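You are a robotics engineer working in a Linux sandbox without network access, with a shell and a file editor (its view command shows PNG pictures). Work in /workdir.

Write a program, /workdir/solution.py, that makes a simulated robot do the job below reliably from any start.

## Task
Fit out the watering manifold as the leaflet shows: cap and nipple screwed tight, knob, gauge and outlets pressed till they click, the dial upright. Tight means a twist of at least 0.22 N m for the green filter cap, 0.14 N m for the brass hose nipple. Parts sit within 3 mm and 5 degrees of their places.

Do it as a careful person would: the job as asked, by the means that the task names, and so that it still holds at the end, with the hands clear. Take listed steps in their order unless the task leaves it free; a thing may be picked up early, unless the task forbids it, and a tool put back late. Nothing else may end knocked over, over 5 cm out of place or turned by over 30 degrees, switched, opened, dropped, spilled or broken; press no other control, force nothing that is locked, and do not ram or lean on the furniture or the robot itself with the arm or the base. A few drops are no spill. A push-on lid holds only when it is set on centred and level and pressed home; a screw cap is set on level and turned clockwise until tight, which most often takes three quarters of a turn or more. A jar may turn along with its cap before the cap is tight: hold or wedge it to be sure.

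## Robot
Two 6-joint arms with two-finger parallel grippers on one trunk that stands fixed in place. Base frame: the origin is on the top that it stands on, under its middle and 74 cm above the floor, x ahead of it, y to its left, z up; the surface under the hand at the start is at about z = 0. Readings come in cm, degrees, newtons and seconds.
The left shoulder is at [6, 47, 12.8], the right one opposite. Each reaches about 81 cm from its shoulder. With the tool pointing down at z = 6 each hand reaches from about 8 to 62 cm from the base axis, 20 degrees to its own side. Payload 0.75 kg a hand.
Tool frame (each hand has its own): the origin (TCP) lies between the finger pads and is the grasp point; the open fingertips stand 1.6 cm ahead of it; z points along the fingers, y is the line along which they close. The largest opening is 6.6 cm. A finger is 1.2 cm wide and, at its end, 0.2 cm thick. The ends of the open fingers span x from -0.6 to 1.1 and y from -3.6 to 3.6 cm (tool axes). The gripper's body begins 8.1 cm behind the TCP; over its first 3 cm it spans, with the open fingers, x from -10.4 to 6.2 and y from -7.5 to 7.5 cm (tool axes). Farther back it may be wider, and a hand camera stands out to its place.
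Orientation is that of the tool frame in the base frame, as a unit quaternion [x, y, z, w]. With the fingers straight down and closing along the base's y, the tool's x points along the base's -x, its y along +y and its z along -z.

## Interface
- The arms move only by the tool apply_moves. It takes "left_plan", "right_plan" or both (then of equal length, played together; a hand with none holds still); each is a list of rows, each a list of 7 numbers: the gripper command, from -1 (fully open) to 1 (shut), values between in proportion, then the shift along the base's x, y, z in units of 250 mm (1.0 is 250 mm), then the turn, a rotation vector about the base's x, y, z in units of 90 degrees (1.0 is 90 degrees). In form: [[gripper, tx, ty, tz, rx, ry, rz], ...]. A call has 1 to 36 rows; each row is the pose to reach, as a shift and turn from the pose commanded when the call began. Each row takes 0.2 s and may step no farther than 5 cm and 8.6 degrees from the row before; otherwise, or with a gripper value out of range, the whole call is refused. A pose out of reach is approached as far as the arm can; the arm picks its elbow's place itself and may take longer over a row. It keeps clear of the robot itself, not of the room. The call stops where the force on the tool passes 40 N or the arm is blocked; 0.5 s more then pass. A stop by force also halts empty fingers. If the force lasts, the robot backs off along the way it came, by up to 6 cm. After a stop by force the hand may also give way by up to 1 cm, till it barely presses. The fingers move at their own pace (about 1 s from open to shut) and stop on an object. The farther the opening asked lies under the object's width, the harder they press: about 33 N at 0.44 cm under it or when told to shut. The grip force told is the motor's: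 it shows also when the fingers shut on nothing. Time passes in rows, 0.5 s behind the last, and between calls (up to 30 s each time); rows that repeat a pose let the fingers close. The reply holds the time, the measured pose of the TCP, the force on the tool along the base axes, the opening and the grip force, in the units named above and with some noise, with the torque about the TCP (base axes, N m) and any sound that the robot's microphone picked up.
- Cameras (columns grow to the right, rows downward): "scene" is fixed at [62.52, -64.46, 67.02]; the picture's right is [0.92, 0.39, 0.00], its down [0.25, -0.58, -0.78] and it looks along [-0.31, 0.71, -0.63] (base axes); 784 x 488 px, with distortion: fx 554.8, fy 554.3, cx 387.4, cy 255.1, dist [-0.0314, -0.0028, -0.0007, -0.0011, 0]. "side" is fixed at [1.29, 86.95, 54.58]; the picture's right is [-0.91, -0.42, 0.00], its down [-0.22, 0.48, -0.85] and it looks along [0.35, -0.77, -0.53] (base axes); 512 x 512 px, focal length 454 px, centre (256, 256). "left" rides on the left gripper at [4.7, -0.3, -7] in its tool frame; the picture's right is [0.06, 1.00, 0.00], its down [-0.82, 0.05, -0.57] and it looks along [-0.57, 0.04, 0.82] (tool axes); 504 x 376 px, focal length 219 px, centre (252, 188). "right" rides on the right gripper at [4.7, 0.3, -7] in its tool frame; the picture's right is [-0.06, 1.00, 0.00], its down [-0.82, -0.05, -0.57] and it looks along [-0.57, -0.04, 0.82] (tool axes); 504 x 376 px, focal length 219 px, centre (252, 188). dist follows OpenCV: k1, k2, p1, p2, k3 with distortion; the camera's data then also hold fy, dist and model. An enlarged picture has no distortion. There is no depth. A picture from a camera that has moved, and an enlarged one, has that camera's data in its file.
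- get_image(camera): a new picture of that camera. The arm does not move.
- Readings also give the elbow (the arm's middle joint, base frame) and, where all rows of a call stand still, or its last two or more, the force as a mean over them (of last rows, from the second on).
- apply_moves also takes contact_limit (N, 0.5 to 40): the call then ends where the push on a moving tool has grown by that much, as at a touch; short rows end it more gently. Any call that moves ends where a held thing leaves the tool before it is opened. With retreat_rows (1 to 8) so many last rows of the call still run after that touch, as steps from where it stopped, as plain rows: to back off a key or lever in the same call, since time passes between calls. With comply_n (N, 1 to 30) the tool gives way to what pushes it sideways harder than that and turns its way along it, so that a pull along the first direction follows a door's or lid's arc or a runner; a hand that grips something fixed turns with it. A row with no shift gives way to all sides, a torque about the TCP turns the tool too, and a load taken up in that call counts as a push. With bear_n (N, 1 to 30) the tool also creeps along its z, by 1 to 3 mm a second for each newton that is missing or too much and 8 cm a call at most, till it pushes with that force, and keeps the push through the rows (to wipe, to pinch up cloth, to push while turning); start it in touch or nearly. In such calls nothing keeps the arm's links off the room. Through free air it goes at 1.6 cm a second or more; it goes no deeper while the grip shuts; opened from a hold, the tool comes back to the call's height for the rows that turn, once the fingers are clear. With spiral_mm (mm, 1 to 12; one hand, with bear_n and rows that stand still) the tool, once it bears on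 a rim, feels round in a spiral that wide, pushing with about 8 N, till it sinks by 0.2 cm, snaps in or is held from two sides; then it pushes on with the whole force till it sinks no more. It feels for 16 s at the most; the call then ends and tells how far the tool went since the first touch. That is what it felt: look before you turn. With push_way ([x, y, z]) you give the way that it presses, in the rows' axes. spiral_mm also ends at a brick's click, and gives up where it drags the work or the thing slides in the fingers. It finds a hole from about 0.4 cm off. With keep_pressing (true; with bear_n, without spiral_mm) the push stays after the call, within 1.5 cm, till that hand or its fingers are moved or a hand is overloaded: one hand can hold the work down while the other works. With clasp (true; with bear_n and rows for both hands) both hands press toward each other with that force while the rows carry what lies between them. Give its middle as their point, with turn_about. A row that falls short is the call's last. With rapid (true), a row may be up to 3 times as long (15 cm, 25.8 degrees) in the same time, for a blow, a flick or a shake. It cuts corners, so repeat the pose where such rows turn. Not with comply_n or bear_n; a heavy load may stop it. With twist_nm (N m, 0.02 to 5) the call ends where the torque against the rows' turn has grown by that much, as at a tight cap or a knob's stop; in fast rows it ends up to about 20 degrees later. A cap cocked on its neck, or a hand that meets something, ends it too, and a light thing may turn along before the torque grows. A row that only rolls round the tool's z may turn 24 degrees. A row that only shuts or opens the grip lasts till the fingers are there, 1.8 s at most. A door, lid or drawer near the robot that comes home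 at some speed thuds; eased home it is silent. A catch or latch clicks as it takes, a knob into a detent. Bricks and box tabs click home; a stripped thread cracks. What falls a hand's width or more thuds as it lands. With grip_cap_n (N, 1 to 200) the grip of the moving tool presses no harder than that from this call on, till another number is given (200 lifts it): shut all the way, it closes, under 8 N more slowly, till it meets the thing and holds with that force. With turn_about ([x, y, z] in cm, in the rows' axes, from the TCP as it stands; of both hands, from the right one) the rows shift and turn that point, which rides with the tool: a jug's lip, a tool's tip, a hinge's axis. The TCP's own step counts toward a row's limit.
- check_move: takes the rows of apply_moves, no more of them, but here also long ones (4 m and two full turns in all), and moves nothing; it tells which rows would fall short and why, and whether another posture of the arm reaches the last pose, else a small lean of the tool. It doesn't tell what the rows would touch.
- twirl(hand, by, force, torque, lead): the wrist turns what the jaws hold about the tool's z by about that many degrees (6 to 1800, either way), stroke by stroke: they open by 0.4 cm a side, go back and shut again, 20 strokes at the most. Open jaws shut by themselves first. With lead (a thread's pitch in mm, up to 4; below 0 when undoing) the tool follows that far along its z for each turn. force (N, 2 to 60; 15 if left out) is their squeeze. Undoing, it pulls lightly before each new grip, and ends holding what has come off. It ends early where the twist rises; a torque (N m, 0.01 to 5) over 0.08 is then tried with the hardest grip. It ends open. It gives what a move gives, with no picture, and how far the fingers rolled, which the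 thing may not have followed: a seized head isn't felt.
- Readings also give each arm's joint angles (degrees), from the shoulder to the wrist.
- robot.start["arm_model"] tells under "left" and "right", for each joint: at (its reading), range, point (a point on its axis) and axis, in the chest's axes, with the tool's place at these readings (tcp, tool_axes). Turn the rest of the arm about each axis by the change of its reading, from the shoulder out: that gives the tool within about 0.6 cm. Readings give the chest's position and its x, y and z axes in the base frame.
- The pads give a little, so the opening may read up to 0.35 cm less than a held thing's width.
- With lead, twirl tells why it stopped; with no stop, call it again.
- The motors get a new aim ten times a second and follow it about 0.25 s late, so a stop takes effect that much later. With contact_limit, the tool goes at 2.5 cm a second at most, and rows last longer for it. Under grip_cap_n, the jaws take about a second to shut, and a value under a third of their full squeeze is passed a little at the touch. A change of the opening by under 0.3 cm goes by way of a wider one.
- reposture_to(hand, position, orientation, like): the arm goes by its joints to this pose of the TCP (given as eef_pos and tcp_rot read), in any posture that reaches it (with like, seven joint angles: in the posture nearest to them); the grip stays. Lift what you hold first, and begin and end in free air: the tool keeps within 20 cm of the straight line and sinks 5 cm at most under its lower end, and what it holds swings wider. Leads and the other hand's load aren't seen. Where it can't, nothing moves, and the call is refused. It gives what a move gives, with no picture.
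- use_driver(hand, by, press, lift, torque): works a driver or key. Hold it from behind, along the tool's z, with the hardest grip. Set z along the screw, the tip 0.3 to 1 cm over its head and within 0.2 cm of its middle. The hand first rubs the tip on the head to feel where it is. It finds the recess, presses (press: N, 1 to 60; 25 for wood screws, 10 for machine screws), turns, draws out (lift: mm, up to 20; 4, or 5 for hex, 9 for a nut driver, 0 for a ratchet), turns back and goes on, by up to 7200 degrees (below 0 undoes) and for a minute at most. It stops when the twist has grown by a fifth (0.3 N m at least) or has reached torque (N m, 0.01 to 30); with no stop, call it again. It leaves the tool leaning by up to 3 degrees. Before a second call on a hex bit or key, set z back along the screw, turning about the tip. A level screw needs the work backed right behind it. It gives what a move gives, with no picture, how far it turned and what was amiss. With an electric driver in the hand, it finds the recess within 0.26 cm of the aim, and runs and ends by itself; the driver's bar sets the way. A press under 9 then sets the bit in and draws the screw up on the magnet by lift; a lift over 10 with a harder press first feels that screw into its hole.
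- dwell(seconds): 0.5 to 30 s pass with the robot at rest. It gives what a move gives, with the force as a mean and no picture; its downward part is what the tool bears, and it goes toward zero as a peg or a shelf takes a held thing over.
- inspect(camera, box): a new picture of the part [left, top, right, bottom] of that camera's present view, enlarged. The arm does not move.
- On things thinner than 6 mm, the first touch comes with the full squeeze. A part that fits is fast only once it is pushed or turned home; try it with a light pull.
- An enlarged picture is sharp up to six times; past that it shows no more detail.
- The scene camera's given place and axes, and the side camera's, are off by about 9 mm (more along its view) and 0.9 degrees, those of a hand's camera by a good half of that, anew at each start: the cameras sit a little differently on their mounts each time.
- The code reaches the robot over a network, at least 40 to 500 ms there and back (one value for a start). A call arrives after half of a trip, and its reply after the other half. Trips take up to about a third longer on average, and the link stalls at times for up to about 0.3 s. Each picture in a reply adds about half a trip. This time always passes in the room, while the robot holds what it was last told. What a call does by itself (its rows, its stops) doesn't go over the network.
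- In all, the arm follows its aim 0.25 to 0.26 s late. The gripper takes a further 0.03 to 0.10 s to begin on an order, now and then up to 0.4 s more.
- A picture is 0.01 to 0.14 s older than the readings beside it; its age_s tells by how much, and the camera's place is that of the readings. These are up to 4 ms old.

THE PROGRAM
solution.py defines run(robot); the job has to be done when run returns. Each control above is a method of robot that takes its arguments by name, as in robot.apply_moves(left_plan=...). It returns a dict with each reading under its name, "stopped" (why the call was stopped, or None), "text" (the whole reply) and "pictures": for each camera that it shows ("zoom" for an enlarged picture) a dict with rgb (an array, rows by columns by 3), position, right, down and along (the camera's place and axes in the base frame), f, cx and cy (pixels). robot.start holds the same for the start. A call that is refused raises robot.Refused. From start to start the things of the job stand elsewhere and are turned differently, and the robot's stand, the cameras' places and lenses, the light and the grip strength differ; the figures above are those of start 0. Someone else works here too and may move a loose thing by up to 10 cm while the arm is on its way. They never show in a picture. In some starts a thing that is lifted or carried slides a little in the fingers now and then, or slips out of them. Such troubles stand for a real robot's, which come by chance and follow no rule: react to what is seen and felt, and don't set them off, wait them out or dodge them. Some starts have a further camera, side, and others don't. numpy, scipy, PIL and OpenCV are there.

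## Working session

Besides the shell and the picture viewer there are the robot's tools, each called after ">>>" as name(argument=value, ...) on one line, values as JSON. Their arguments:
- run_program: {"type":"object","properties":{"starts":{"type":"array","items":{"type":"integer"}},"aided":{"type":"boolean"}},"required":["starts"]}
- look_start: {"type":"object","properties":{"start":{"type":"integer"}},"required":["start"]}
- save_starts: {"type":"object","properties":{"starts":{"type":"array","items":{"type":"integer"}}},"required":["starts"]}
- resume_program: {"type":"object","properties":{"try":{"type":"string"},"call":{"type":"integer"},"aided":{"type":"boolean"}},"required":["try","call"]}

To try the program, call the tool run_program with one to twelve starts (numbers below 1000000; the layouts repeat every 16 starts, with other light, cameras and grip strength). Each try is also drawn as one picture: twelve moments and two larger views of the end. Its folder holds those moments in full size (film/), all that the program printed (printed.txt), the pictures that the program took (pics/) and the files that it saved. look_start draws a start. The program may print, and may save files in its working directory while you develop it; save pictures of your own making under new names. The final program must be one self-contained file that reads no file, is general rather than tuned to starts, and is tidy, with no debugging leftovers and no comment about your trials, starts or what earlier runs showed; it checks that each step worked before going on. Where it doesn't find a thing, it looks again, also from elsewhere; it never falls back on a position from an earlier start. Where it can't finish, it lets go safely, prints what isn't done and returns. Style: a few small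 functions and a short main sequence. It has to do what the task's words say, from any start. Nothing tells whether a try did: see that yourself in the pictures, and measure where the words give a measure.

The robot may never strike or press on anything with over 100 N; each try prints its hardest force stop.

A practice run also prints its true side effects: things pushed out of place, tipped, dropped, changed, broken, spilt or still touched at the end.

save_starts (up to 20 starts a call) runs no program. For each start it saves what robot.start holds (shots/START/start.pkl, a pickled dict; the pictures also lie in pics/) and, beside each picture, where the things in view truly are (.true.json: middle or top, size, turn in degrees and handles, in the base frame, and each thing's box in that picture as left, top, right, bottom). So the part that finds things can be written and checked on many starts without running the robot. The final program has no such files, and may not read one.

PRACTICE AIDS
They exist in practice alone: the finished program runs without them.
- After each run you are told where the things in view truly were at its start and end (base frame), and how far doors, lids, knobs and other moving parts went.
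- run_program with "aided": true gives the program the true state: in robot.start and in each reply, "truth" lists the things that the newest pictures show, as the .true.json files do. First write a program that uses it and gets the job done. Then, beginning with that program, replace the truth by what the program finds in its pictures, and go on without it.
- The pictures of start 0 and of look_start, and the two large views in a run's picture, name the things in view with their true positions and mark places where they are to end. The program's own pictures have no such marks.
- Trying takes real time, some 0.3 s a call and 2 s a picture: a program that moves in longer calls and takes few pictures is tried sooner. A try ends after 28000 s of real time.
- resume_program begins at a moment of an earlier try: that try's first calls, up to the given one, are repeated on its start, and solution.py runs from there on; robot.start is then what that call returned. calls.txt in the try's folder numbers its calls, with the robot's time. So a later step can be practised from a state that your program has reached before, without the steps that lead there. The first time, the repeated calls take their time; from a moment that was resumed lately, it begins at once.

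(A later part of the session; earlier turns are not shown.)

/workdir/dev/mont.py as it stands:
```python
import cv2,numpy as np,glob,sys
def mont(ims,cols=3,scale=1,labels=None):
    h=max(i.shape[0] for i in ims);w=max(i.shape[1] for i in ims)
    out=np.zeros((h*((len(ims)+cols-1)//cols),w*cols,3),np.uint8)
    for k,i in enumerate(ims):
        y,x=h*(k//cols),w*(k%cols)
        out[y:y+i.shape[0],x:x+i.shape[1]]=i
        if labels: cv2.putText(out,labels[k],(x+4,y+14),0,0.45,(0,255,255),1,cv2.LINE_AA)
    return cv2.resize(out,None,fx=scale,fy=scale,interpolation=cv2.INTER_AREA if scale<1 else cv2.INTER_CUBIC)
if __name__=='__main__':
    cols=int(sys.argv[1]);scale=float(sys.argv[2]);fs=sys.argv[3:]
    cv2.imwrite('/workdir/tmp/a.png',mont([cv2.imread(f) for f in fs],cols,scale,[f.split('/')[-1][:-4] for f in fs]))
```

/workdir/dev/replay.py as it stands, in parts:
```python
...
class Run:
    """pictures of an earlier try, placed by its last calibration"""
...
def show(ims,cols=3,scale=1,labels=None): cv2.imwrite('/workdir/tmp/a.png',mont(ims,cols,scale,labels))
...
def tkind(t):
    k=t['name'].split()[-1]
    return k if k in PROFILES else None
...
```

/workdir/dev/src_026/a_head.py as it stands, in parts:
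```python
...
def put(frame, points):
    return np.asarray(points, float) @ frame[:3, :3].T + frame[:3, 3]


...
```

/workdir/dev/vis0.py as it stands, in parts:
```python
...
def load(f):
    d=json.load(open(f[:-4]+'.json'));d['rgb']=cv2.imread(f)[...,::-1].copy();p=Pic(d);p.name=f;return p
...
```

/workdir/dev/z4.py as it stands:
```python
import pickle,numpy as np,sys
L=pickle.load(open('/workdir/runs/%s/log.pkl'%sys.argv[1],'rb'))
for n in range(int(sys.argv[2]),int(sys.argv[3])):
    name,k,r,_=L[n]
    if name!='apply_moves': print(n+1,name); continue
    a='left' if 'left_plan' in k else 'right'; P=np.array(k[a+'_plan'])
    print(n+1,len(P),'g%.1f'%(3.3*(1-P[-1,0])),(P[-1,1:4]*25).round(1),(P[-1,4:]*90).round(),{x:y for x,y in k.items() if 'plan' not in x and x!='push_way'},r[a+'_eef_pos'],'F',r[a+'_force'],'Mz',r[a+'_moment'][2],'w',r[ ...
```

```bash
cd /workdir; python3 dev/z4.py 026_start85 417 427; python3 - <<'E'
import pickle,glob
L=pickle.load(open('/workdir/runs/026_start85/log.pkl','rb'))
for n in range(419,426):
    name,k,r,_=L[n]
    print(n+1,name,r.get('heard'),r.get('time_s'),[ (t['centre'],t['tilt'],t['foot_top_z']) for t in r.get('truth') or [] if 'dripper' in t['name']])
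    if r.get('heard'): print(r['text'][:900])
import collections
C=collections.Counter()
for f in sorted(glob.glob('/workdir/runs/*/log.pkl')):
    try: L=pickle.load(open(f,'rb'))
    except Exception as e: continue
    for n,x in enumerate(L):
        try: h=x[2].get('heard')
        except Exception: continue
        if h:
            C[str(h)]+=1
            if 'pop' in str(h): print(f,n+1,h)
print(C)
E
```

```text
418 get_image
419 1 g0.0 [-0.  -0.  -0.2] [0. 0. 0.] {} [32.98, 9.9, 9.88] F [1.7, -1.9, 2.9] Mz 0.06 w 1.74 32.8 
420 7 g0.0 [0. 0. 0.] [0. 0. 0.] {'bear_n': 4} [33.08, 9.96, 8.61] F [1.2, -0.4, 3.0] Mz 0.08 w 1.74 33.0 
421 6 g0.0 [0. 0. 0.] [0. 0. 0.] {'bear_n': 8} [33.09, 9.98, 7.95] F [-1.5, -0.2, 12.8] Mz 0.06 w 1.74 32.6 
422 1 g2.7 [0. 0. 0.] [0. 0. 0.] {} [33.05, 9.96, 7.63] F [0.4, -1.5, 3.4] Mz 0.01 w 2.66 0.0 
423 6 g2.7 [0.  0.  5.7] [0. 0. 0.] {} [33.01, 10.09, 11.72] F [1.7, -1.3, -4.5] Mz -0.08 w 2.66 0.0 
424 get_image
425 inspect
426 13 g2.7 [-2.9 39.4 14.3] [ -5.  16. -31.] {} [30.75, 49.34, 27.56] F [5.6, 0.2, 2.2] Mz 0.0 w 2.66 0.1 
427 15 g6.6 [-11.   45.6 -17. ] [  6. -30.  29.] {} [19.47, -3.97, 9.39] F [0.1, 1.2, 4.3] Mz -0.15 w 6.61 0.2 
420 apply_moves None 914.0 [([23.0, -1.9, 2.1], 0, [0.0, 4.1]), ([33.5, 9.8, 6.9], 1, [4.8, 9.0]), ([50.9, -25.5, 2.1], 0, [0.0, 4.1])]
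421 apply_moves snap 915.9 [([23.0, -1.9, 2.1], 0, [0.0, 4.1]), ([33.5, 9.8, 6.3], 1, [4.2, 8.3]), ([50.9, -25.5, 2.1], 0, [0.0, 4.1])]
time_s: 915.9
left_eef_pos: [33.09, 9.98, 7.95]
left_tcp_rot: [-0.277, 0.947, 0.007, 0.162]
left_force: [-1.5, -0.2, 12.8]
left_mean force: [-0.78, -0.75, 9.94]
left_moment: [0.29, 0.27, 0.06]
left_width: 1.74
left_finger_force: 32.6
left_joint angles: [61.7, 21.8, 0.0, 90.8, -20.2, 65.6, 102.3]
left_elbow: [13.61, 32.49, 38.32]
right_eef_pos: [30.13, -49.69, 26.34]
right_tcp_rot: [-0.022, 1.0, 0.016, -0.007]
right_force: [1.0, -0.8, 0.4]
right_mean force: [1.46, -0.25, 0.35]
right_moment: [0.02, 0.03, -0.06]
right_width: 6.61
right_finger_force: 0.1
right_joint angles: [-7.7, -20.9, 0.0, 104.5, 1.7, 97.5, -10.0]
right_elbow: [1.03, -46.19, 43.07]
left joints allow a turn about the tool's z of: [270.0, -70.0]
chest position: [-0.01, -0.0, 12.8]
chest axes: [[1.0, 0.0, 0.0001], [0.0, 1.0, 0.0], [-0.0001, 0.0, 1.0]]
heard: snap
422 apply_moves None 917.1 [([23.0, -1.9, 2.1], 0, [0.0, 4.1]), ([33.5, 9.8, 6.3], 0, [4.2, 8.3]), ([50.9, -25.5, 2.1], 0, [0.0, 4.1])]
423 apply_moves pop 919.0 [([23.0, -1.9, 2.1], 0, [0.0, 4.1]), ([33.5, 9.8, 6.3], 0, [4.2, 8.3]), ([50.9, -25.5, 2.1], 0, [0.0, 4.1])]
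time_s: 919.0
left_eef_pos: [33.01, 10.09, 11.72]
left_tcp_rot: [-0.278, 0.947, 0.023, 0.157]
left_force: [1.7, -1.3, -4.5]
left_moment: [-0.16, -0.13, -0.08]
left_width: 2.66
left_finger_force: 0.0
left_joint angles: [61.7, 20.4, 0.0, 85.3, -19.0, 74.0, 99.6]
left_elbow: [13.64, 32.69, 38.79]
right_eef_pos: [30.13, -49.69, 26.34]
right_tcp_rot: [-0.022, 1.0, 0.016, -0.006]
right_force: [1.3, -0.3, 0.2]
right_moment: [0.01, 0.0, 0.01]
right_width: 6.61
right_finger_force: 0.0
right_joint angles: [-7.7, -20.9, 0.0, 104.5, 1.7, 97.5, -10.0]
right_elbow: [1.03, -46.19, 43.07]
left joints allow a turn about the tool's z of: [270.0, -70.0]
chest position: [-0.01, -0.0, 12.8]
chest axes: [[1.0, 0.0, 0.0], [0.0, 1.0, 0.0], [0.0, 0.0, 1.0]]
heard: pop
424 get_image None None [([23.0, -1.9, 2.1], 0, [0.0, 4.1]), ([33.5, 9.8, 6.3], 0, [4.2, 8.3]), ([50.9, -25.5, 2.1], 0, [0.0, 4.1])]
425 inspect None None [([23.0, -1.9, 2.1], 0, [0.0, 4.1]), ([33.5, 9.8, 6.3], 0, [4.2, 8.3]), ([50.9, -25.5, 2.1], 0, [0.0, 4.1])]
426 apply_moves None 925.4 [([23.0, -1.9, 2.1], 0, [0.0, 4.1]), ([33.5, 9.8, 6.3], 0, [4.2, 8.3]), ([50.9, -25.5, 2.1], 0, [0.0, 4.1])]
/workdir/runs/009_start4/log.pkl 232 pop
/workdir/runs/020_start2/log.pkl 924 pop
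/workdir/runs/026_start85/log.pkl 423 pop
Counter({'snap': 317, 'pop': 3})
```

```bash
cd /workdir; grep -h "twists" runs/026_*/say.txt | cut -c1-200
```

```text
  twists [0.   0.24 0.25 0.28 0.36 0.38 0.43 0.5 ] w 4.46 T[36.5, 15.4] tilt 0 yaw -90.0 z[5.7, 9.7]
  twists [ 0.    0.15  0.13  0.12  0.09 -0.    0.11  0.22  0.22  0.25  0.32  0.27  0.33  0.27  0.41] w 2.74 T[36.5, 26.2] tilt 0 yaw 90.0 z[4.6, 8.8]
  twists [0.   0.27 0.47 0.73] w 4.59 T[36.5, 15.4] tilt 0 yaw -2.0 z[5.7, 9.7]
  twists [0.   0.12 0.17 0.23 0.25 0.25 0.22 0.13 0.22 0.17 0.19 0.2  0.32 0.31 0.27] w 2.77 T[36.5, 26.2] tilt 0 yaw -147.0 z[4.6, 8.8]
  twists [0.   0.31 0.57 0.76] w 4.53 T[31.5, 5.4] tilt 0 yaw -82.0 z[5.7, 9.7]
  twists [0.   0.2  0.25 0.32 0.44 0.39] w 2.81 T[31.5, 16.2] tilt 0 yaw 69.0 z[4.6, 8.8]
  twists [0.   0.18 0.24 0.29 0.37 0.45 0.54] w 4.5 T[36.5, 20.4] tilt 0 yaw 45.0 z[5.7, 9.7]
  twists [0.   0.17 0.25 0.31 0.33 0.4  0.48] w 2.77 T[36.5, 31.2] tilt 0 yaw -97.0 z[4.6, 8.8]
  twists [0.   0.23 0.29 0.32 0.42 0.48 0.55] w 4.57 T[31.5, 10.4] tilt 0 yaw 74.0 z[5.7, 9.7]
  twists [0.   0.18 0.13 0.18 0.28 0.25 0.3  0.26 0.25 0.32 0.37 0.47] w 2.74 T[31.5, 21.2] tilt 0 yaw -123.0 z[4.6, 8.8]
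  twists [0.   0.14 0.18 0.27 0.29 0.09 0.1  0.18 0.26 0.32 0.41 0.36 0.41 0.49 0.48] w 4.48 T[31.5, 0.4] tilt 0 yaw 95.0 z[5.7, 9.7]
  twists [0.   0.2  0.13 0.12 0.1  0.02 0.16 0.19 0.21 0.25 0.26 0.25 0.24 0.29 0.3 ] w 2.73 T[31.5, 11.2] tilt 0 yaw 11.0 z[4.6, 8.8]
  twists [0.   0.24 0.32 0.41 0.48 0.51] w 4.45 T[31.5, 0.4] tilt 0 yaw -98.0 z[5.7, 9.7]
  twists [0.   0.23 0.26 0.27 0.31 0.26 0.27 0.36 0.39] w 2.78 T[31.5, 11.2] tilt 0 yaw 148.0 z[4.6, 8.8]
  twists [0.   0.22 0.3  0.38 0.46 0.42 0.38 0.33 0.29 0.19 0.36 0.4  0.53 0.55] w 4.47 T[36.5, 15.4] tilt 0 yaw -38.0 z[5.7, 9.7]
  twists [0.   0.18 0.22 0.22 0.18 0.16 0.24 0.19 0.33 0.34 0.33 0.33 0.3  0.35 0.4 ] w 2.77 T[36.5, 26.2] tilt 0 yaw -86.0 z[4.6, 8.8]
```

```bash
cd /workdir; python3 - <<'E'
import pickle,glob,numpy as np
for run,c in (('026_start85',423),('020_start2',924),('009_start4',232)):
    L=pickle.load(open('/workdir/runs/%s/log.pkl'%run,'rb'))
    print('=====',run)
    for n in range(c-6,c+3):
        name,k,r=L[n][:3]
        a='left' if 'left_plan' in k else 'right'
        P=np.array(k.get(a+'_plan',[[0]*7]))
        print(n+1,name,a,len(P),'g%.1f'%(3.3*(1-P[-1,0])),(P[-1,1:4]*25).round(1),(P[-1,4:]*90).round(),{x:y for x,y in k.items() if 'plan' not in x},r.get(a+'_eef_pos'),r.get(a+'_force'),r.get(a+'_width'),r.get('heard'),r.get('stopped'))
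        if n>=c-3 and n<=c:
            p=L[c-1][2][('left' if 'left_plan' in L[c-1][1] else 'right')+'_eef_pos']
            print('      ',[(t['name'].split()[-1],t['centre'],t['tilt'],t['yaw']) for t in r.get('truth') or [] if np.hypot(t['centre'][0]-p[0],t['centre'][1]-p[1])<13])
L=pickle.load(open('/workdir/runs/026_start85/log.pkl','rb'))
print(L[422][2]['truth'][:3])
E
ls runs/026_start85/pics | awk -F_ '$1>=150 && $1<=420' | tail -5; ls runs/026_start85; cat dev/replay.py
```

```text
===== 026_start85
418 get_image right 1 g3.3 [0 0 0] [0 0 0] {'camera': 'left'} None None None None None
419 apply_moves left 1 g0.0 [-0.  -0.  -0.2] [0. 0. 0.] {} [32.98, 9.9, 9.88] [1.7, -1.9, 2.9] 1.74 None None
420 apply_moves left 7 g0.0 [0. 0. 0.] [0. 0. 0.] {'bear_n': 4, 'push_way': [0, 0, -1]} [33.08, 9.96, 8.61] [1.2, -0.4, 3.0] 1.74 None None
421 apply_moves left 6 g0.0 [0. 0. 0.] [0. 0. 0.] {'bear_n': 8, 'push_way': [0, 0, -1]} [33.09, 9.98, 7.95] [-1.5, -0.2, 12.8] 1.74 snap None
       [('screen', [36.5, 20.4, 5.9], 0, -143.0), ('ring', [36.5, 20.5, 5.5], 0, 5.0), ('cap', [36.5, 20.4, 7.7], 0, 45.0), ('gauge', [36.5, 14.4, 6.2], 0, -90.0), ('plug', [39.5, 5.6, 5.7], 0, -159.0), ('plug', [33.5, 1.4, 5.7], 0, -83.0), ('dripper', [33.5, 9.8, 6.3], 1, -73.0)]
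422 apply_moves left 1 g2.7 [0. 0. 0.] [0. 0. 0.] {} [33.05, 9.96, 7.63] [0.4, -1.5, 3.4] 2.66 None None
       [('screen', [36.5, 20.4, 5.9], 0, -143.0), ('ring', [36.5, 20.5, 5.5], 0, 5.0), ('cap', [36.5, 20.4, 7.7], 0, 45.0), ('gauge', [36.5, 14.4, 6.2], 0, -90.0), ('plug', [39.5, 5.6, 5.7], 0, -159.0), ('plug', [33.5, 1.4, 5.7], 0, -83.0), ('dripper', [33.5, 9.8, 6.3], 0, -73.0)]
423 apply_moves left 6 g2.7 [0.  0.  5.7] [0. 0. 0.] {} [33.01, 10.09, 11.72] [1.7, -1.3, -4.5] 2.66 pop None
       [('screen', [36.5, 20.4, 5.9], 0, -143.0), ('ring', [36.5, 20.5, 5.5], 0, 5.0), ('cap', [36.5, 20.4, 7.7], 0, 45.0), ('gauge', [36.5, 14.4, 6.2], 0, -90.0), ('plug', [39.5, 5.6, 5.7], 0, -159.0), ('plug', [33.5, 1.4, 5.7], 0, -83.0), ('dripper', [33.5, 9.8, 6.3], 0, -73.0)]
424 get_image right 1 g3.3 [0 0 0] [0 0 0] {'camera': 'left'} None None None None None
       [('screen', [36.5, 20.4, 5.9], 0, -143.0), ('ring', [36.5, 20.5, 5.5], 0, 5.0), ('cap', [36.5, 20.4, 7.7], 0, 45.0), ('gauge', [36.5, 14.4, 6.2], 0, -90.0), ('plug', [39.5, 5.6, 5.7], 0, -159.0), ('plug', [33.5, 1.4, 5.7], 0, -83.0), ('dripper', [33.5, 9.8, 6.3], 0, -73.0)]
425 inspect right 1 g3.3 [0 0 0] [0 0 0] {'camera': 'left', 'box': [149, 15, 356, 169]} None None None None None
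426 apply_moves left 13 g2.7 [-2.9 39.4 14.3] [ -5.  16. -31.] {} [30.75, 49.34, 27.56] [5.6, 0.2, 2.2] 2.66 None None
===== 020_start2
919 apply_moves left 6 g0.0 [0. 0. 0.] [0. 0. 0.] {'bear_n': 11, 'push_way': [0, 0, -1]} [33.57, 4.21, 7.6] [-0.5, -1.8, 14.7] 1.76 None None
920 apply_moves left 6 g0.0 [0. 0. 0.] [0. 0. 0.] {'bear_n': 15, 'push_way': [0, 0, -1]} [33.57, 4.21, 7.6] [-1.1, 0.7, 16.0] 1.76 None None
921 apply_moves left 6 g0.0 [0. 0. 0.] [0. 0. 0.] {'bear_n': 20, 'push_way': [0, 0, -1]} [33.57, 4.21, 7.59] [-5.1, 5.6, 22.7] 1.76 None None
922 apply_moves left 6 g0.0 [0. 0. 0.] [0. 0. 0.] {'bear_n': 25, 'push_way': [0, 0, -1]} [33.63, 4.19, 7.46] [-6.1, 7.9, 25.0] 1.76 None None
       [('screen', [36.5, 15.4, 5.9], 0, -56.0), ('ring', [36.5, 15.4, 5.5], 0, 59.0), ('cap', [36.5, 15.4, 7.7], 0, 0.0), ('plug', [39.5, 0.6, 5.7], 0, 139.0), ('plug', [33.5, -3.6, 5.7], 0, -33.0), ('dripper', [33.5, 4.8, 6.3], 0, 8.0)]
923 apply_moves left 1 g2.7 [0. 0. 0.] [0. 0. 0.] {} [33.56, 4.24, 5.61] [1.6, -1.2, 2.6] 2.63 None None
       [('screen', [36.5, 15.4, 5.9], 0, -56.0), ('ring', [36.5, 15.4, 5.5], 0, 59.0), ('cap', [36.5, 15.4, 7.7], 0, 0.0), ('plug', [39.5, 0.6, 5.7], 0, 139.0), ('plug', [33.5, -3.6, 5.7], 0, -33.0), ('dripper', [33.5, 4.8, 6.3], 0, 8.0)]
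924 apply_moves left 6 g2.7 [0.  0.  5.2] [0. 0. 0.] {} [33.39, 4.52, 8.97] [1.6, -1.0, -5.9] 2.63 pop None
       [('screen', [36.5, 15.4, 5.9], 0, -56.0), ('ring', [36.5, 15.4, 5.5], 0, 59.0), ('cap', [36.5, 15.4, 7.7], 0, 0.0), ('plug', [39.5, 0.6, 5.7], 0, 139.0), ('plug', [33.5, -3.6, 5.7], 0, -33.0), ('dripper', [33.5, 4.8, 6.3], 0, 8.0)]
925 get_image right 1 g3.3 [0 0 0] [0 0 0] {'camera': 'left'} None None None None None
       [('screen', [36.5, 15.4, 5.9], 0, -56.0), ('ring', [36.5, 15.4, 5.5], 0, 59.0), ('cap', [36.5, 15.4, 7.7], 0, 0.0), ('plug', [39.5, 0.6, 5.7], 0, 139.0), ('plug', [33.5, -3.6, 5.7], 0, -33.0), ('dripper', [33.5, 4.8, 6.3], 0, 8.0)]
926 inspect right 1 g3.3 [0 0 0] [0 0 0] {'camera': 'left', 'box': [132, 61, 367, 236]} None None None None None
927 apply_moves left 6 g2.7 [0. 0. 5.] [0. 0. 0.] {} [33.54, 4.18, 13.94] [0.4, -1.4, -4.4] 2.63 None None
===== 009_start4
227 apply_moves right 1 g0.0 [ 0.  -0.  -0.3] [ 0. -0.  0.] {} [39.54, -4.41, 9.37] [4.0, 4.6, 2.4] 1.45 None None
228 apply_moves right 2 g0.0 [-0.1 -0.4 -0.5] [-0.  0.  0.] {} [39.32, -4.72, 8.38] [7.3, 10.9, 2.3] 1.45 None None
229 apply_moves right 2 g0.0 [0.1 0.1 0.6] [-0. -0. -0.] {} [39.38, -4.92, 8.61] [-2.5, -2.7, -3.2] 1.45 None None
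230 apply_moves right 1 g0.0 [0.1 0.4 0.4] [ 0. -0.  0.] {} [39.63, -4.58, 9.77] [-5.3, -8.1, -2.4] 1.45 None None
       [('gauge', [36.5, 4.4, 6.2], 0, 45.0), ('plug', [39.6, -4.3, 8.3], 2, 121.0)]
231 apply_moves right 8 g0.0 [0. 0. 0.] [0. 0. 0.] {'bear_n': 8, 'spiral_mm': 5, 'push_way': [0, 0, -1]} [39.56, -4.75, 7.23] [3.5, 5.5, 3.4] 1.45 snap stopped in row 8 (right hand): it sank and bears again, or is held from two sides; the commanded pose is now the measured one
       [('gauge', [36.5, 4.4, 6.2], 0, 45.0), ('plug', [39.5, -4.4, 5.7], 2, 121.0)]
232 apply_moves right 5 g0.0 [0. 0. 0.] [0. 0. 0.] {'bear_n': 14, 'spiral_mm': 5, 'push_way': [0, 0, -1]} [39.53, -4.86, 7.18] [2.7, 3.5, 5.4] 1.47 pop stopped in row 5 (right hand): it sank and bears again, or is held from two sides; the commanded pose is now the measured one
       [('gauge', [36.5, 4.4, 6.2], 0, 45.0), ('plug', [39.5, -4.4, 5.7], 4, 122.0)]
233 apply_moves right 5 g0.0 [0. 0. 0.] [0. 0. 0.] {'bear_n': 22, 'spiral_mm': 5, 'push_way': [0, 0, -1]} [39.47, -5.06, 7.24] [3.1, 2.8, 4.6] 1.46 None stopped in row 5 (right hand): it sank and bears again, or is held from two sides; the commanded pose is now the measured one
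       [('gauge', [36.5, 4.4, 6.2], 0, 45.0), ('plug', [39.4, -4.5, 5.8], 8, 123.0)]
234 apply_moves right 5 g0.0 [0. 0. 0.] [0. 0. 0.] {'bear_n': 30, 'spiral_mm': 5, 'push_way': [0, 0, -1]} [39.48, -5.18, 7.27] [-5.8, -4.2, 9.6] 1.48 None None
235 apply_moves right 1 g2.4 [0. 0. 0.] [0. 0. 0.] {} [39.5, -5.3, 6.64] [0.2, 1.9, 4.7] 2.46 None None
[{'name': 'yellow filter screen', 'centre': [36.5, 20.4, 5.9], 'size': [2.4, 2.4, 5.8], 'yaw': -143.0, 'tilt': 0, 'foot_top_z': [3.0, 8.8]}, {'name': 'orange seal ring', 'centre': [36.5, 20.5, 5.5], 'size': [4.6, 4.6, 0.5], 'yaw': 5.0, 'tilt': 0, 'foot_top_z': [5.2, 5.7]}, {'name': 'green filter cap', 'centre': [36.5, 20.4, 7.7], 'size': [4.7, 4.7, 4.0], 'yaw': 45.0, 'tilt': 0, 'foot_top_z': [5.7, 9.7]}]
410_zoom.png
412_zoom.json
412_zoom.png
415_zoom.json
415_zoom.png
cal.pkl
calls.txt
film
film.png
log.pkl
pics
printed.txt
say.txt
solution.py
import os;os.environ['OMP_NUM_THREADS']='1'
from lib import *
import pickle,json,glob,time
from mont import mont
np.set_printoptions(precision=2,suppress=True,linewidth=200)
class Run:
    """pictures of an earlier try, placed by its last calibration"""
    def __init__(s,d):
        s.d=d=d if '/' in d else '/workdir/runs/'+d
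        s.L=pickle.load(open(d+'/log.pkl','rb'));fs=sorted((f for f in glob.glob(d+'/pics/*.png') if '/000_' not in f),key=lambda f:int(os.path.basename(f).split('_')[0]))
        class R: pass
        r=R();r.start=dict(s.L[0][2]);r.start['pictures']={c:dict(p,rgb=np.zeros((376,504,3),np.uint8)) for c,p in s.L[0][3].items()}
        s.link=Link(r);s.arms=[Arm(s.link,'left'),Arm(s.link,'right')];s.cal=Calibration(s.arms)
        if os.path.exists(d+'/cal.pkl'):
            s.cal.guess,s.cal.values=pickle.load(open(d+'/cal.pkl','rb'));s.cal.adopt(s.cal.values)
        s.items=[];read=r.start;k=0
        for n,(name,kw,rep,pics) in enumerate(s.L[1:]):
            if 'left_eef_pos' in rep: read=rep
            for c,p in pics.items():
                s.items.append((fs[k] if k<len(fs) else None,kw.get('camera'),c,p,read,rep.get('truth'),n+1));k+=1
    def pic(s,i):
        f,cam,c,p,read,truth,n=s.items[i];s.link.reading=read
        P=Picture(dict(p,rgb=cv2.imread(f)[...,::-1].copy()),s.arms[cam=='right']);P.file=f;P.truth=truth;P.kind=c;P.call=n;return P
    def find(s,num): return s.pic([i for i,t in enumerate(s.items) if f'/{num:03d}_' in t[0]][0])
def draw(pic,items,z=2,mask=False):
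    im=cv2.resize(pic.rgb[...,::-1],None,fx=z,fy=z,interpolation=cv2.INTER_CUBIC)
    for shape,W in items:
        for u in pic.project(put(W,shape.edges(pic,W)[0]))[0]: cv2.circle(im,tuple(np.round(((u+.5)*z-.5)*16).astype(int)),10,(255,0,255),-1,cv2.LINE_AA,4)
    if mask: cv2.polylines(im,[c*z for c in cv2.findContours(pic.covered,cv2.RETR_LIST,cv2.CHAIN_APPROX_SIMPLE)[0]],True,(0,255,255))
    return im
def show(ims,cols=3,scale=1,labels=None): cv2.imwrite('/workdir/tmp/a.png',mont(ims,cols,scale,labels))
SURVEYS=sorted(glob.glob('/workdir/runs/017_*')+glob.glob('/workdir/runs/018_*'),key=lambda d:int(d.split('start')[1])%16)
def things(R):
    seen={}
    for _,_,r,_ in R.L:
        for t in r.get('truth') or []: seen[(t['name'],round(t['centre'][0]),round(t['centre'][1]))]=t
    return list(seen.values())
def tkind(t):
    k=t['name'].split()[-1]
    return k if k in PROFILES else None
def tframe(t): return pose(turn(radians(t['yaw'])*Z),(*t['centre'][:2],t['foot_top_z'][0]))
def wides(R): return [R.pic(i) for i,t in enumerate(R.items) if t[2]!='zoom']
```

```bash
cd /workdir/dev; cat res.py | head -30; cat > p1.py <<'E'
from replay import *
import sys
for d in sorted(glob.glob('/workdir/runs/026_*')):
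    R=Run(d); L=R.L
    for n,(name,k,r,_) in enumerate(L):
        if r.get('heard')=='snap':
            a=R.arms['right_plan' in k]; out=[]
            R.link.reading=r; T0=a.tool
            t=min((t for t in r['truth'] if tkind(t)),key=lambda t:norm(np.array(t['centre'][:2])-put(T0,[.4,0,1.2])[:2]))
            for m in (n+1,n+2):
                R.link.reading=L[m][2]; T=a.tool
                dlt=put(T,[.4,0,1.3])-put(T0,[.4,0,1.3]); out.append('dy %.2f dx %.2f dz %.2f w %.2f'%(dlt@T0[:3,1],dlt@np.cross(T0[:3,1],Z),dlt[2],a.width))
            F=np.array(r[a.name+'_force'])
            print(d[-2:],n+1,tkind(t),a.name,'lean %.0f'%np.degrees(np.arcsin(-T0[2,0])),'bear',k.get('bear_n'),'Fy %.1f'%(F@T0[:3,1]),'Fz',F[2],out,L[n+2][2].get('heard') or '')
print(t)
E
python3 p1.py
```

```text
def resumed(robot, name):
    d = '/workdir/runs/' + name
    L = _pk.load(open(d + '/log.pkl', 'rb'))
    class R:
        Refused = robot.Refused
        def __getattr__(s, k): return getattr(robot, k)
    r = R(); r.start = dict(L[0][2]); r.start['pictures'] = {c: dict(p, rgb=np.zeros((376, 504, 3), np.uint8)) for c, p in L[0][3].items()}
    bench = Bench(r)
    bench.calibration.guess, bench.calibration.values = _pk.load(open(d + '/cal.pkl', 'rb'))
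    bench.calibration.adopt(bench.calibration.values)
    bench.link.reading = robot.start
    for a in bench.arms:
        if robot.start[a.name + '_finger_force'] > 3: a.opening = 0
        else: a.opening = a.width
    return bench
80 298 knob left lean 11 bear 8 Fy 1.6 Fz 9.4 ['dy 0.00 dx 0.00 dz 0.00 w 3.84', 'dy -0.20 dx -0.39 dz 3.18 w 3.84'] 
80 329 gauge left lean 11 bear 8 Fy -3.2 Fz 7.6 ['dy -0.02 dx 0.00 dz 0.01 w 4.85', 'dy -0.18 dx -0.28 dz 3.00 w 4.85'] 
80 357 plug left lean 10 bear 4 Fy -5.0 Fz 1.6 ['dy 0.02 dx -0.05 dz -0.03 w 2.38', 'dy 0.14 dx -0.24 dz 3.24 w 2.38'] 
80 391 plug right lean 22 bear 4 Fy 0.2 Fz 10.6 ['dy -0.01 dx -0.04 dz -0.45 w 2.36', 'dy -0.11 dx -0.19 dz 2.20 w 2.36'] 
80 419 dripper left lean 18 bear 4 Fy 0.5 Fz 7.1 ['dy -0.00 dx 0.04 dz -0.38 w 2.68', 'dy 0.30 dx 0.06 dz 3.52 w 2.68'] 
80 449 dripper right lean 10 bear 4 Fy -0.0 Fz 11.2 ['dy 0.03 dx -0.09 dz -0.41 w 2.66', 'dy 0.33 dx -0.30 dz 3.20 w 2.66'] 
80 484 dripper right lean 10 bear 8 Fy -0.2 Fz 9.4 ['dy 0.00 dx -0.01 dz -0.17 w 2.67', 'dy 0.08 dx -0.57 dz 3.62 w 2.67'] 
80 512 mister right lean 18 bear 8 Fy -1.2 Fz 9.7 ['dy 0.00 dx -0.12 dz -0.34 w 2.37', 'dy 0.04 dx -0.28 dz 5.05 w 2.37'] 
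80 542 mister right lean 10 bear 4 Fy 10.8 Fz 6.0 ['dy -0.07 dx -0.06 dz -0.03 w 2.36', 'dy -0.22 dx -0.19 dz 4.91 w 2.36'] 
80 571 mister right lean 9 bear 4 Fy -1.3 Fz 10.3 ['dy 0.04 dx -0.09 dz -0.38 w 2.37', 'dy 0.13 dx -0.34 dz 3.24 w 2.37'] 
82 302 knob left lean 10 bear 8 Fy -0.9 Fz 11.3 ['dy 0.04 dx 0.05 dz -0.32 w 3.81', 'dy 0.21 dx 0.18 dz 3.27 w 3.81'] 
82 338 gauge left lean 1 bear 6 Fy 1.0 Fz 3.5 ['dy 0.01 dx 0.06 dz -0.01 w 4.81', 'dy 0.01 dx 0.02 dz 3.76 w 4.81'] 
82 370 plug left lean 11 bear 4 Fy -8.4 Fz 7.8 ['dy 0.02 dx -0.02 dz -0.01 w 2.45', 'dy 0.02 dx -0.09 dz 4.00 w 2.45'] 
82 401 plug right lean 10 bear 4 Fy 0.1 Fz 9.3 ['dy -0.01 dx 0.03 dz -0.31 w 2.39', 'dy -0.29 dx -0.14 dz 2.23 w 2.39'] 
82 428 dripper right lean 20 bear 4 Fy 5.1 Fz 6.8 ['dy 0.03 dx -0.08 dz -0.27 w 2.65', 'dy 0.04 dx -0.16 dz 3.80 w 2.65'] 
82 458 dripper right lean 11 bear 8 Fy -0.5 Fz 8.0 ['dy 0.12 dx 0.02 dz -0.30 w 2.75', 'dy 0.35 dx -0.18 dz 3.14 w 2.75'] 
82 487 dripper right lean 10 bear 8 Fy -0.8 Fz 10.0 ['dy 0.10 dx -0.06 dz -0.27 w 2.66', 'dy 0.18 dx -0.39 dz 3.58 w 2.66'] 
82 523 mister right lean 20 bear 4 Fy -0.8 Fz 8.7 ['dy -0.00 dx -0.07 dz -0.32 w 2.36', 'dy 0.04 dx -0.18 dz 4.93 w 2.36'] 
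82 551 mister right lean 11 bear 8 Fy 7.3 Fz 9.5 ['dy 0.03 dx 0.00 dz -0.29 w 2.37', 'dy 0.14 dx -0.11 dz 4.33 w 2.37'] 
82 580 mister right lean 11 bear 8 Fy -0.7 Fz 7.4 ['dy 0.07 dx -0.01 dz -0.19 w 2.35', 'dy 0.11 dx -0.07 dz 3.41 w 2.35'] 
83 299 knob left lean 11 bear 6 Fy 1.7 Fz 4.6 ['dy 0.06 dx 0.09 dz 0.01 w 3.77', 'dy 0.28 dx -0.23 dz 3.77 w 3.77'] 
83 328 gauge left lean 2 bear 8 Fy -0.3 Fz 10.6 ['dy 0.02 dx 0.01 dz -0.36 w 4.82', 'dy 0.16 dx 0.20 dz 3.68 w 4.82'] 
83 355 plug right lean 11 bear 8 Fy -1.3 Fz 9.4 ['dy -0.04 dx -0.04 dz -0.29 w 2.35', 'dy -0.25 dx -0.15 dz 2.57 w 2.35'] 
83 381 plug right lean 1 bear 8 Fy -0.2 Fz 8.2 ['dy -0.02 dx -0.01 dz -0.20 w 2.37', 'dy -0.35 dx -0.31 dz 2.97 w 2.37'] 
83 407 dripper right lean 12 bear 8 Fy 1.3 Fz 10.2 ['dy -0.10 dx -0.12 dz -0.35 w 2.64', 'dy -0.25 dx -0.33 dz 3.58 w 2.64'] 
83 436 dripper right lean 1 bear 8 Fy 0.2 Fz 10.0 ['dy -0.03 dx 0.04 dz -0.22 w 2.64', 'dy -0.19 dx 0.27 dz 4.01 w 2.64'] 
83 463 dripper right lean 10 bear 8 Fy -0.9 Fz 11.2 ['dy 0.12 dx -0.13 dz -0.26 w 2.69', 'dy 0.10 dx -0.53 dz 4.34 w 2.69'] 
83 488 mister right lean 10 bear 4 Fy 3.2 Fz 5.0 ['dy 0.02 dx -0.06 dz -0.25 w 2.34', 'dy -0.21 dx -0.21 dz 3.23 w 2.34'] 
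83 515 mister right lean 11 bear 8 Fy 0.6 Fz 10.8 ['dy 0.02 dx -0.05 dz -0.38 w 2.35', 'dy -0.25 dx -0.17 dz 3.53 w 2.35'] 
83 543 mister right lean 10 bear 8 Fy 0.4 Fz 9.5 ['dy 0.06 dx -0.08 dz -0.30 w 2.35', 'dy 0.16 dx -0.41 dz 3.71 w 2.35'] 
85 310 knob left lean 2 bear 8 Fy -0.7 Fz 11.5 ['dy 0.08 dx 0.09 dz -0.30 w 3.84', 'dy 0.05 dx 0.24 dz 3.38 w 3.84'] 
85 336 gauge left lean 11 bear 8 Fy -3.1 Fz 13.1 ['dy -0.03 dx 0.07 dz -0.35 w 4.85', 'dy -0.24 dx -0.29 dz 3.04 w 4.85'] 
85 359 plug left lean 10 bear 8 Fy 5.2 Fz 10.0 ['dy -0.04 dx -0.08 dz -0.41 w 2.45', 'dy 0.22 dx -0.19 dz 2.22 w 2.45'] 
85 392 plug right lean 21 bear 4 Fy 3.1 Fz 12.3 ['dy -0.10 dx -0.06 dz -0.48 w 2.37', 'dy -0.21 dx -0.10 dz 2.30 w 2.37'] 
85 421 dripper left lean 21 bear 8 Fy -0.2 Fz 12.8 ['dy 0.02 dx -0.05 dz -0.32 w 2.66', 'dy -0.01 dx 0.02 dz 3.79 w 2.66'] pop
85 453 dripper left lean 10 bear 8 Fy -0.8 Fz 8.4 ['dy -0.02 dx -0.03 dz -0.38 w 2.77', 'dy -0.09 dx -0.27 dz 3.75 w 2.77'] 
85 485 dripper right lean 11 bear 8 Fy -0.8 Fz 8.1 ['dy 0.08 dx 0.02 dz -0.21 w 2.74', 'dy 0.07 dx -0.29 dz 3.64 w 2.74'] 
85 532 mister right lean 32 bear 8 Fy 0.1 Fz 8.0 ['dy -0.00 dx -0.03 dz -0.08 w 2.34', 'dy -0.00 dx -0.08 dz 4.99 w 2.34'] 
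85 562 mister right lean 21 bear 4 Fy 8.6 Fz 5.0 ['dy -0.08 dx -0.08 dz -0.18 w 2.32', 'dy -0.01 dx -0.24 dz 4.71 w 2.32'] 
85 593 mister right lean 12 bear 8 Fy -1.3 Fz 10.1 ['dy 0.03 dx -0.07 dz -0.19 w 2.36', 'dy -0.10 dx -0.14 dz 4.19 w 2.36'] 
89 280 knob left lean 11 bear 8 Fy 0.2 Fz 10.7 ['dy 0.01 dx 0.01 dz 0.01 w 3.83', 'dy -0.40 dx -0.41 dz 3.21 w 3.83'] 
89 330 gauge left lean 0 bear 8 Fy -0.6 Fz 7.2 ['dy -0.01 dx -0.00 dz -0.00 w 4.84', 'dy -0.15 dx -0.33 dz 2.78 w 4.84'] 
89 357 plug right lean 0 bear 4 Fy 1.3 Fz 13.6 ['dy -0.03 dx -0.03 dz 0.02 w 2.45', 'dy -0.30 dx -0.27 dz 2.30 w 2.45'] 
89 396 plug right lean 0 bear 8 Fy -0.6 Fz 8.2 ['dy 0.01 dx 0.00 dz -0.00 w 2.41', 'dy -0.32 dx -0.31 dz 2.85 w 2.41'] 
89 428 dripper left lean 10 bear 8 Fy -1.6 Fz 9.1 ['dy 0.00 dx 0.04 dz 0.01 w 2.75', 'dy 0.13 dx -0.03 dz 3.76 w 2.75'] 
89 454 dripper right lean 11 bear 4 Fy -0.2 Fz 8.6 ['dy -0.01 dx -0.01 dz 0.01 w 2.74', 'dy 0.20 dx -0.40 dz 3.67 w 2.74'] 
89 481 dripper right lean 0 bear 8 Fy 0.3 Fz 9.2 ['dy -0.00 dx -0.00 dz 0.01 w 2.74', 'dy -0.00 dx -0.26 dz 4.14 w 2.74'] 
89 507 mister right lean 11 bear 4 Fy 12.6 Fz 5.6 ['dy 0.01 dx 0.01 dz -0.00 w 2.33', 'dy -0.03 dx -0.02 dz 5.65 w 2.33'] 
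89 533 mister right lean 11 bear 8 Fy -1.4 Fz 8.8 ['dy 0.00 dx -0.00 dz 0.01 w 2.35', 'dy -0.32 dx -0.19 dz 3.44 w 2.35'] 
89 562 mister right lean 1 bear 8 Fy 0.2 Fz 10.6 ['dy -0.00 dx -0.00 dz 0.01 w 2.36', 'dy 0.04 dx -0.15 dz 3.48 w 2.36'] 
90 403 knob left lean 13 bear 8 Fy 0.3 Fz 10.0 ['dy -0.02 dx -0.00 dz 0.01 w 3.75', 'dy -0.27 dx -0.37 dz 2.67 w 3.75'] 
90 492 gauge left lean -13 bear 8 Fy -6.3 Fz 10.4 ['dy 0.00 dx 0.01 dz 0.01 w 4.79', 'dy 0.25 dx 0.19 dz 4.35 w 4.79'] 
90 521 plug right lean 1 bear 8 Fy -2.2 Fz 10.3 ['dy -0.00 dx -0.01 dz 0.01 w 2.35', 'dy -0.35 dx -0.30 dz 2.78 w 2.35'] 
90 547 plug right lean 0 bear 8 Fy -2.0 Fz 7.6 ['dy 0.00 dx -0.00 dz 0.01 w 2.39', 'dy -0.26 dx -0.31 dz 3.37 w 2.39'] 
90 576 dripper right lean 11 bear 8 Fy -1.2 Fz 8.3 ['dy -0.01 dx 0.01 dz 0.01 w 2.69', 'dy -0.32 dx -0.30 dz 4.03 w 2.69'] 
90 604 dripper right lean 11 bear 8 Fy -0.3 Fz 9.9 ['dy -0.00 dx -0.00 dz 0.00 w 2.66', 'dy 0.04 dx -0.38 dz 4.16 w 2.66'] 
90 634 dripper right lean 10 bear 8 Fy -0.2 Fz 9.2 ['dy 0.00 dx 0.00 dz 0.00 w 2.70', 'dy 0.09 dx -0.45 dz 4.51 w 2.70'] 
90 663 mister right lean 7 bear 8 Fy -1.2 Fz 10.9 ['dy -0.09 dx -0.05 dz 0.02 w 2.36', 'dy -0.29 dx -0.22 dz 3.45 w 2.36'] 
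90 697 mister right lean 8 bear 8 Fy 0.0 Fz 10.6 ['dy -0.00 dx -0.00 dz 0.01 w 2.34', 'dy -0.28 dx -0.24 dz 3.86 w 2.34'] 
90 725 mister right lean 7 bear 8 Fy -2.2 Fz 8.2 ['dy -0.01 dx -0.00 dz -0.00 w 2.37', 'dy -0.21 dx 0.04 dz 4.10 w 2.37'] 
91 294 knob left lean 21 bear 8 Fy -1.9 Fz 11.4 ['dy -0.01 dx 0.00 dz -0.00 w 3.82', 'dy -0.37 dx -0.36 dz 2.66 w 3.82'] 
91 324 gauge left lean -13 bear 4 Fy -3.4 Fz 3.1 ['dy -0.00 dx -0.01 dz -0.03 w 4.84', 'dy 0.01 dx 0.12 dz 3.41 w 4.84'] 
91 356 plug right lean -0 bear 8 Fy -1.1 Fz 9.7 ['dy -0.02 dx -0.06 dz -0.22 w 2.36', 'dy -0.24 dx -0.38 dz 2.72 w 2.36'] 
91 382 plug right lean 0 bear 8 Fy -1.4 Fz 9.2 ['dy -0.03 dx -0.03 dz -0.11 w 2.36', 'dy -0.34 dx -0.28 dz 3.29 w 2.36'] 
91 415 dripper right lean 11 bear 8 Fy -1.2 Fz 7.2 ['dy 0.07 dx -0.05 dz 0.02 w 2.65', 'dy -0.06 dx -0.39 dz 4.01 w 2.65'] 
91 443 dripper right lean -50 bear 8 Fy -2.8 Fz 11.0 ['dy 0.02 dx -0.02 dz -0.41 w 2.65', 'dy -0.25 dx -0.19 dz 3.92 w 2.65'] 
91 469 dripper right lean 10 bear 8 Fy 0.7 Fz 7.2 ['dy 0.00 dx 0.00 dz 0.00 w 2.67', 'dy 0.24 dx -0.43 dz 4.53 w 2.67'] 
91 495 mister right lean 9 bear 8 Fy 1.2 Fz 7.7 ['dy 0.01 dx -0.14 dz -0.19 w 2.35', 'dy -0.14 dx -0.22 dz 3.49 w 2.35'] 
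91 521 mister right lean 10 bear 8 Fy -3.8 Fz 8.5 ['dy -0.01 dx -0.00 dz 0.00 w 2.38', 'dy -0.21 dx -0.23 dz 3.79 w 2.38'] 
91 549 mister right lean 10 bear 8 Fy 1.8 Fz 7.9 ['dy 0.01 dx -0.01 dz -0.00 w 2.36', 'dy 0.16 dx -0.23 dz 4.03 w 2.36'] 
93 323 knob left lean 11 bear 6 Fy 1.1 Fz 0.5 ['dy 0.00 dx 0.00 dz 0.00 w 3.73', 'dy -0.03 dx 0.03 dz 3.92 w 3.73'] 
93 353 gauge left lean -12 bear 6 Fy -4.8 Fz -4.4 ['dy -0.02 dx 0.03 dz -0.01 w 4.85', 'dy -0.11 dx -0.07 dz 3.64 w 4.85'] 
93 382 plug right lean 12 bear 8 Fy 1.6 Fz 10.3 ['dy -0.01 dx 0.03 dz -0.00 w 2.38', 'dy 0.04 dx 0.13 dz 3.98 w 2.38'] 
93 410 plug right lean 10 bear 4 Fy 2.6 Fz 12.2 ['dy 0.05 dx 0.01 dz 0.01 w 2.35', 'dy -0.25 dx -0.15 dz 2.34 w 2.35'] 
93 435 dripper right lean 20 bear 4 Fy 0.8 Fz 5.1 ['dy 0.01 dx -0.02 dz -0.01 w 2.67', 'dy 0.03 dx -0.04 dz 3.96 w 2.67'] 
93 463 dripper right lean 11 bear 8 Fy -0.3 Fz 10.7 ['dy 0.07 dx -0.00 dz -0.49 w 2.66', 'dy 0.13 dx -0.16 dz 3.40 w 2.66'] 
93 494 dripper right lean 10 bear 8 Fy -1.0 Fz 9.1 ['dy -0.03 dx -0.08 dz -0.39 w 2.66', 'dy 0.02 dx -0.32 dz 3.74 w 2.66'] 
93 527 mister right lean 20 bear 4 Fy -1.5 Fz 7.0 ['dy 0.06 dx 0.02 dz 0.01 w 2.39', 'dy 0.12 dx 0.03 dz 6.06 w 2.39'] 
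93 552 mister right lean 11 bear 4 Fy 0.7 Fz 4.4 ['dy -0.02 dx -0.01 dz -0.34 w 2.35', 'dy -0.02 dx 0.02 dz 4.96 w 2.35'] 
93 581 mister right lean 11 bear 8 Fy -1.4 Fz 9.6 ['dy 0.02 dx -0.12 dz -0.40 w 2.36', 'dy 0.12 dx -0.20 dz 3.23 w 2.36'] 
{'name': 'blue mister', 'centre': [39.5, -7.8, 7.8], 'size': [1.6, 1.6, 7.1], 'yaw': -27.0, 'tilt': 0, 'foot_top_z': [4.2, 11.3]}
```

View /workdir/runs/026_start85/film.png

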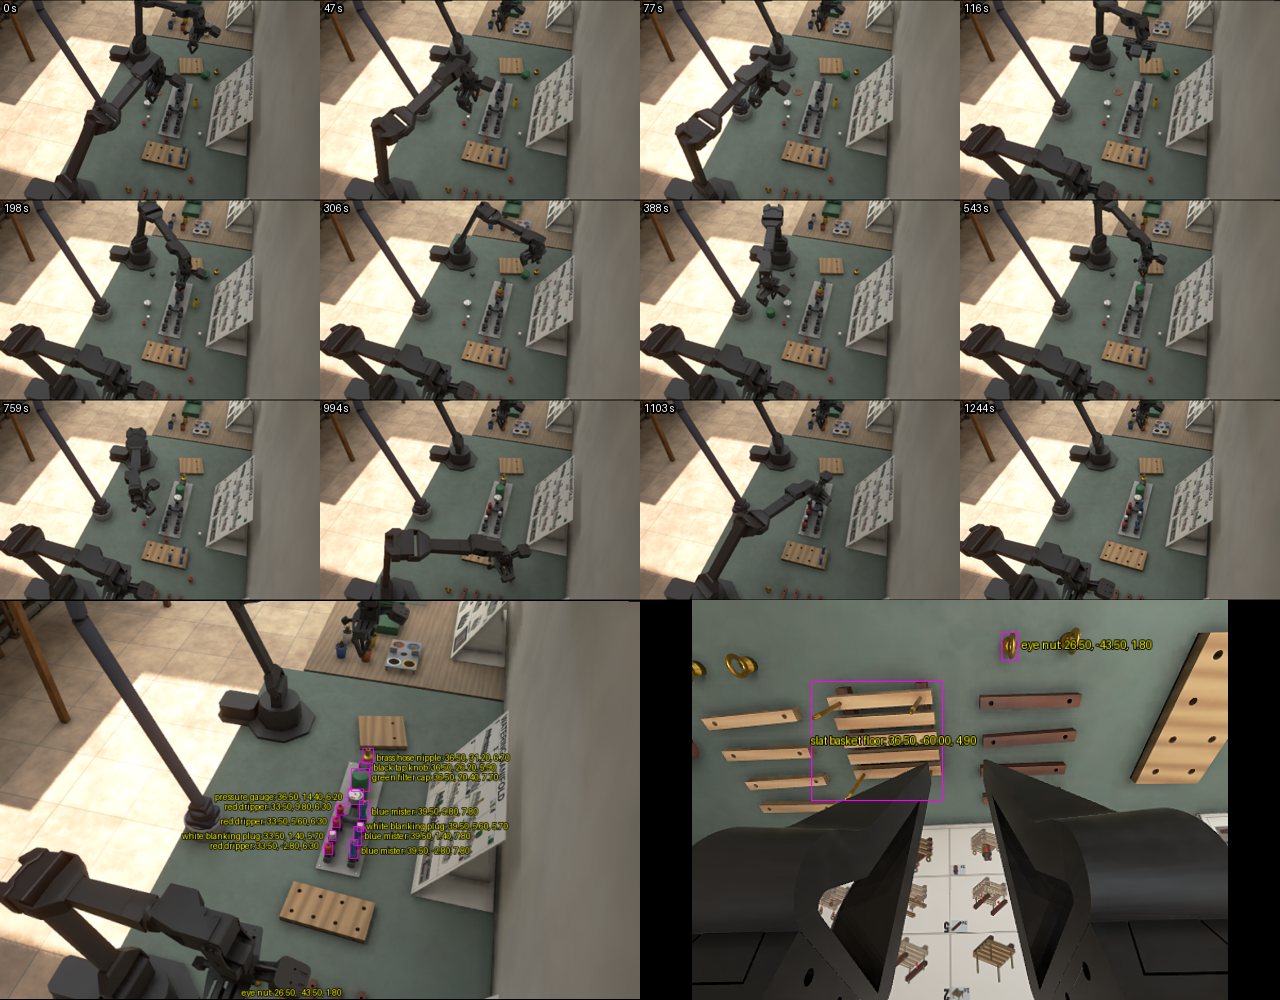

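```bash
cd /workdir/dev; cat > p2.py <<'E'
from replay import *
R=Run('026_start85')
ims=[];lab=[]
for i,t in enumerate(R.items):
    if 416<=t[6]<=425: ims.append(cv2.imread(t[0])); lab.append(str(t[6]))
show(ims,2,1.3,lab)
print(lab)
print([t for t in R.L[422][2]['truth'] if 'dripper' in t['name']])
E
python3 p2.py; sed -n 415,428p ../runs/026_start85/calls.txt | cut -c1-200
```

```text
['416', '417', '423', '424']
[{'name': 'red dripper', 'centre': [23.0, -1.9, 2.1], 'size': [1.9, 1.9, 4.1], 'yaw': 25.0, 'tilt': 0, 'foot_top_z': [0.0, 4.1]}, {'name': 'red dripper', 'centre': [33.5, 9.8, 6.3], 'size': [1.9, 1.9, 4.1], 'yaw': -73.0, 'tilt': 0, 'foot_top_z': [4.2, 8.3]}, {'name': 'red dripper', 'centre': [50.9, -25.5, 2.1], 'size': [1.9, 1.9, 4.1], 'yaw': -146.0, 'tilt': 0, 'foot_top_z': [0.0, 4.1]}]
415 909.6 s apply_moves
416 909.9 s inspect
417 910.5 s get_image
418 911.8 s apply_moves
419 914.0 s apply_moves
420 915.9 s apply_moves
421 917.1 s apply_moves
422 919.0 s apply_moves
423 919.2 s get_image
424 919.8 s inspect
425 925.4 s apply_moves
426 929.7 s apply_moves
427 930.0 s inspect
428 934.0 s apply_moves
```

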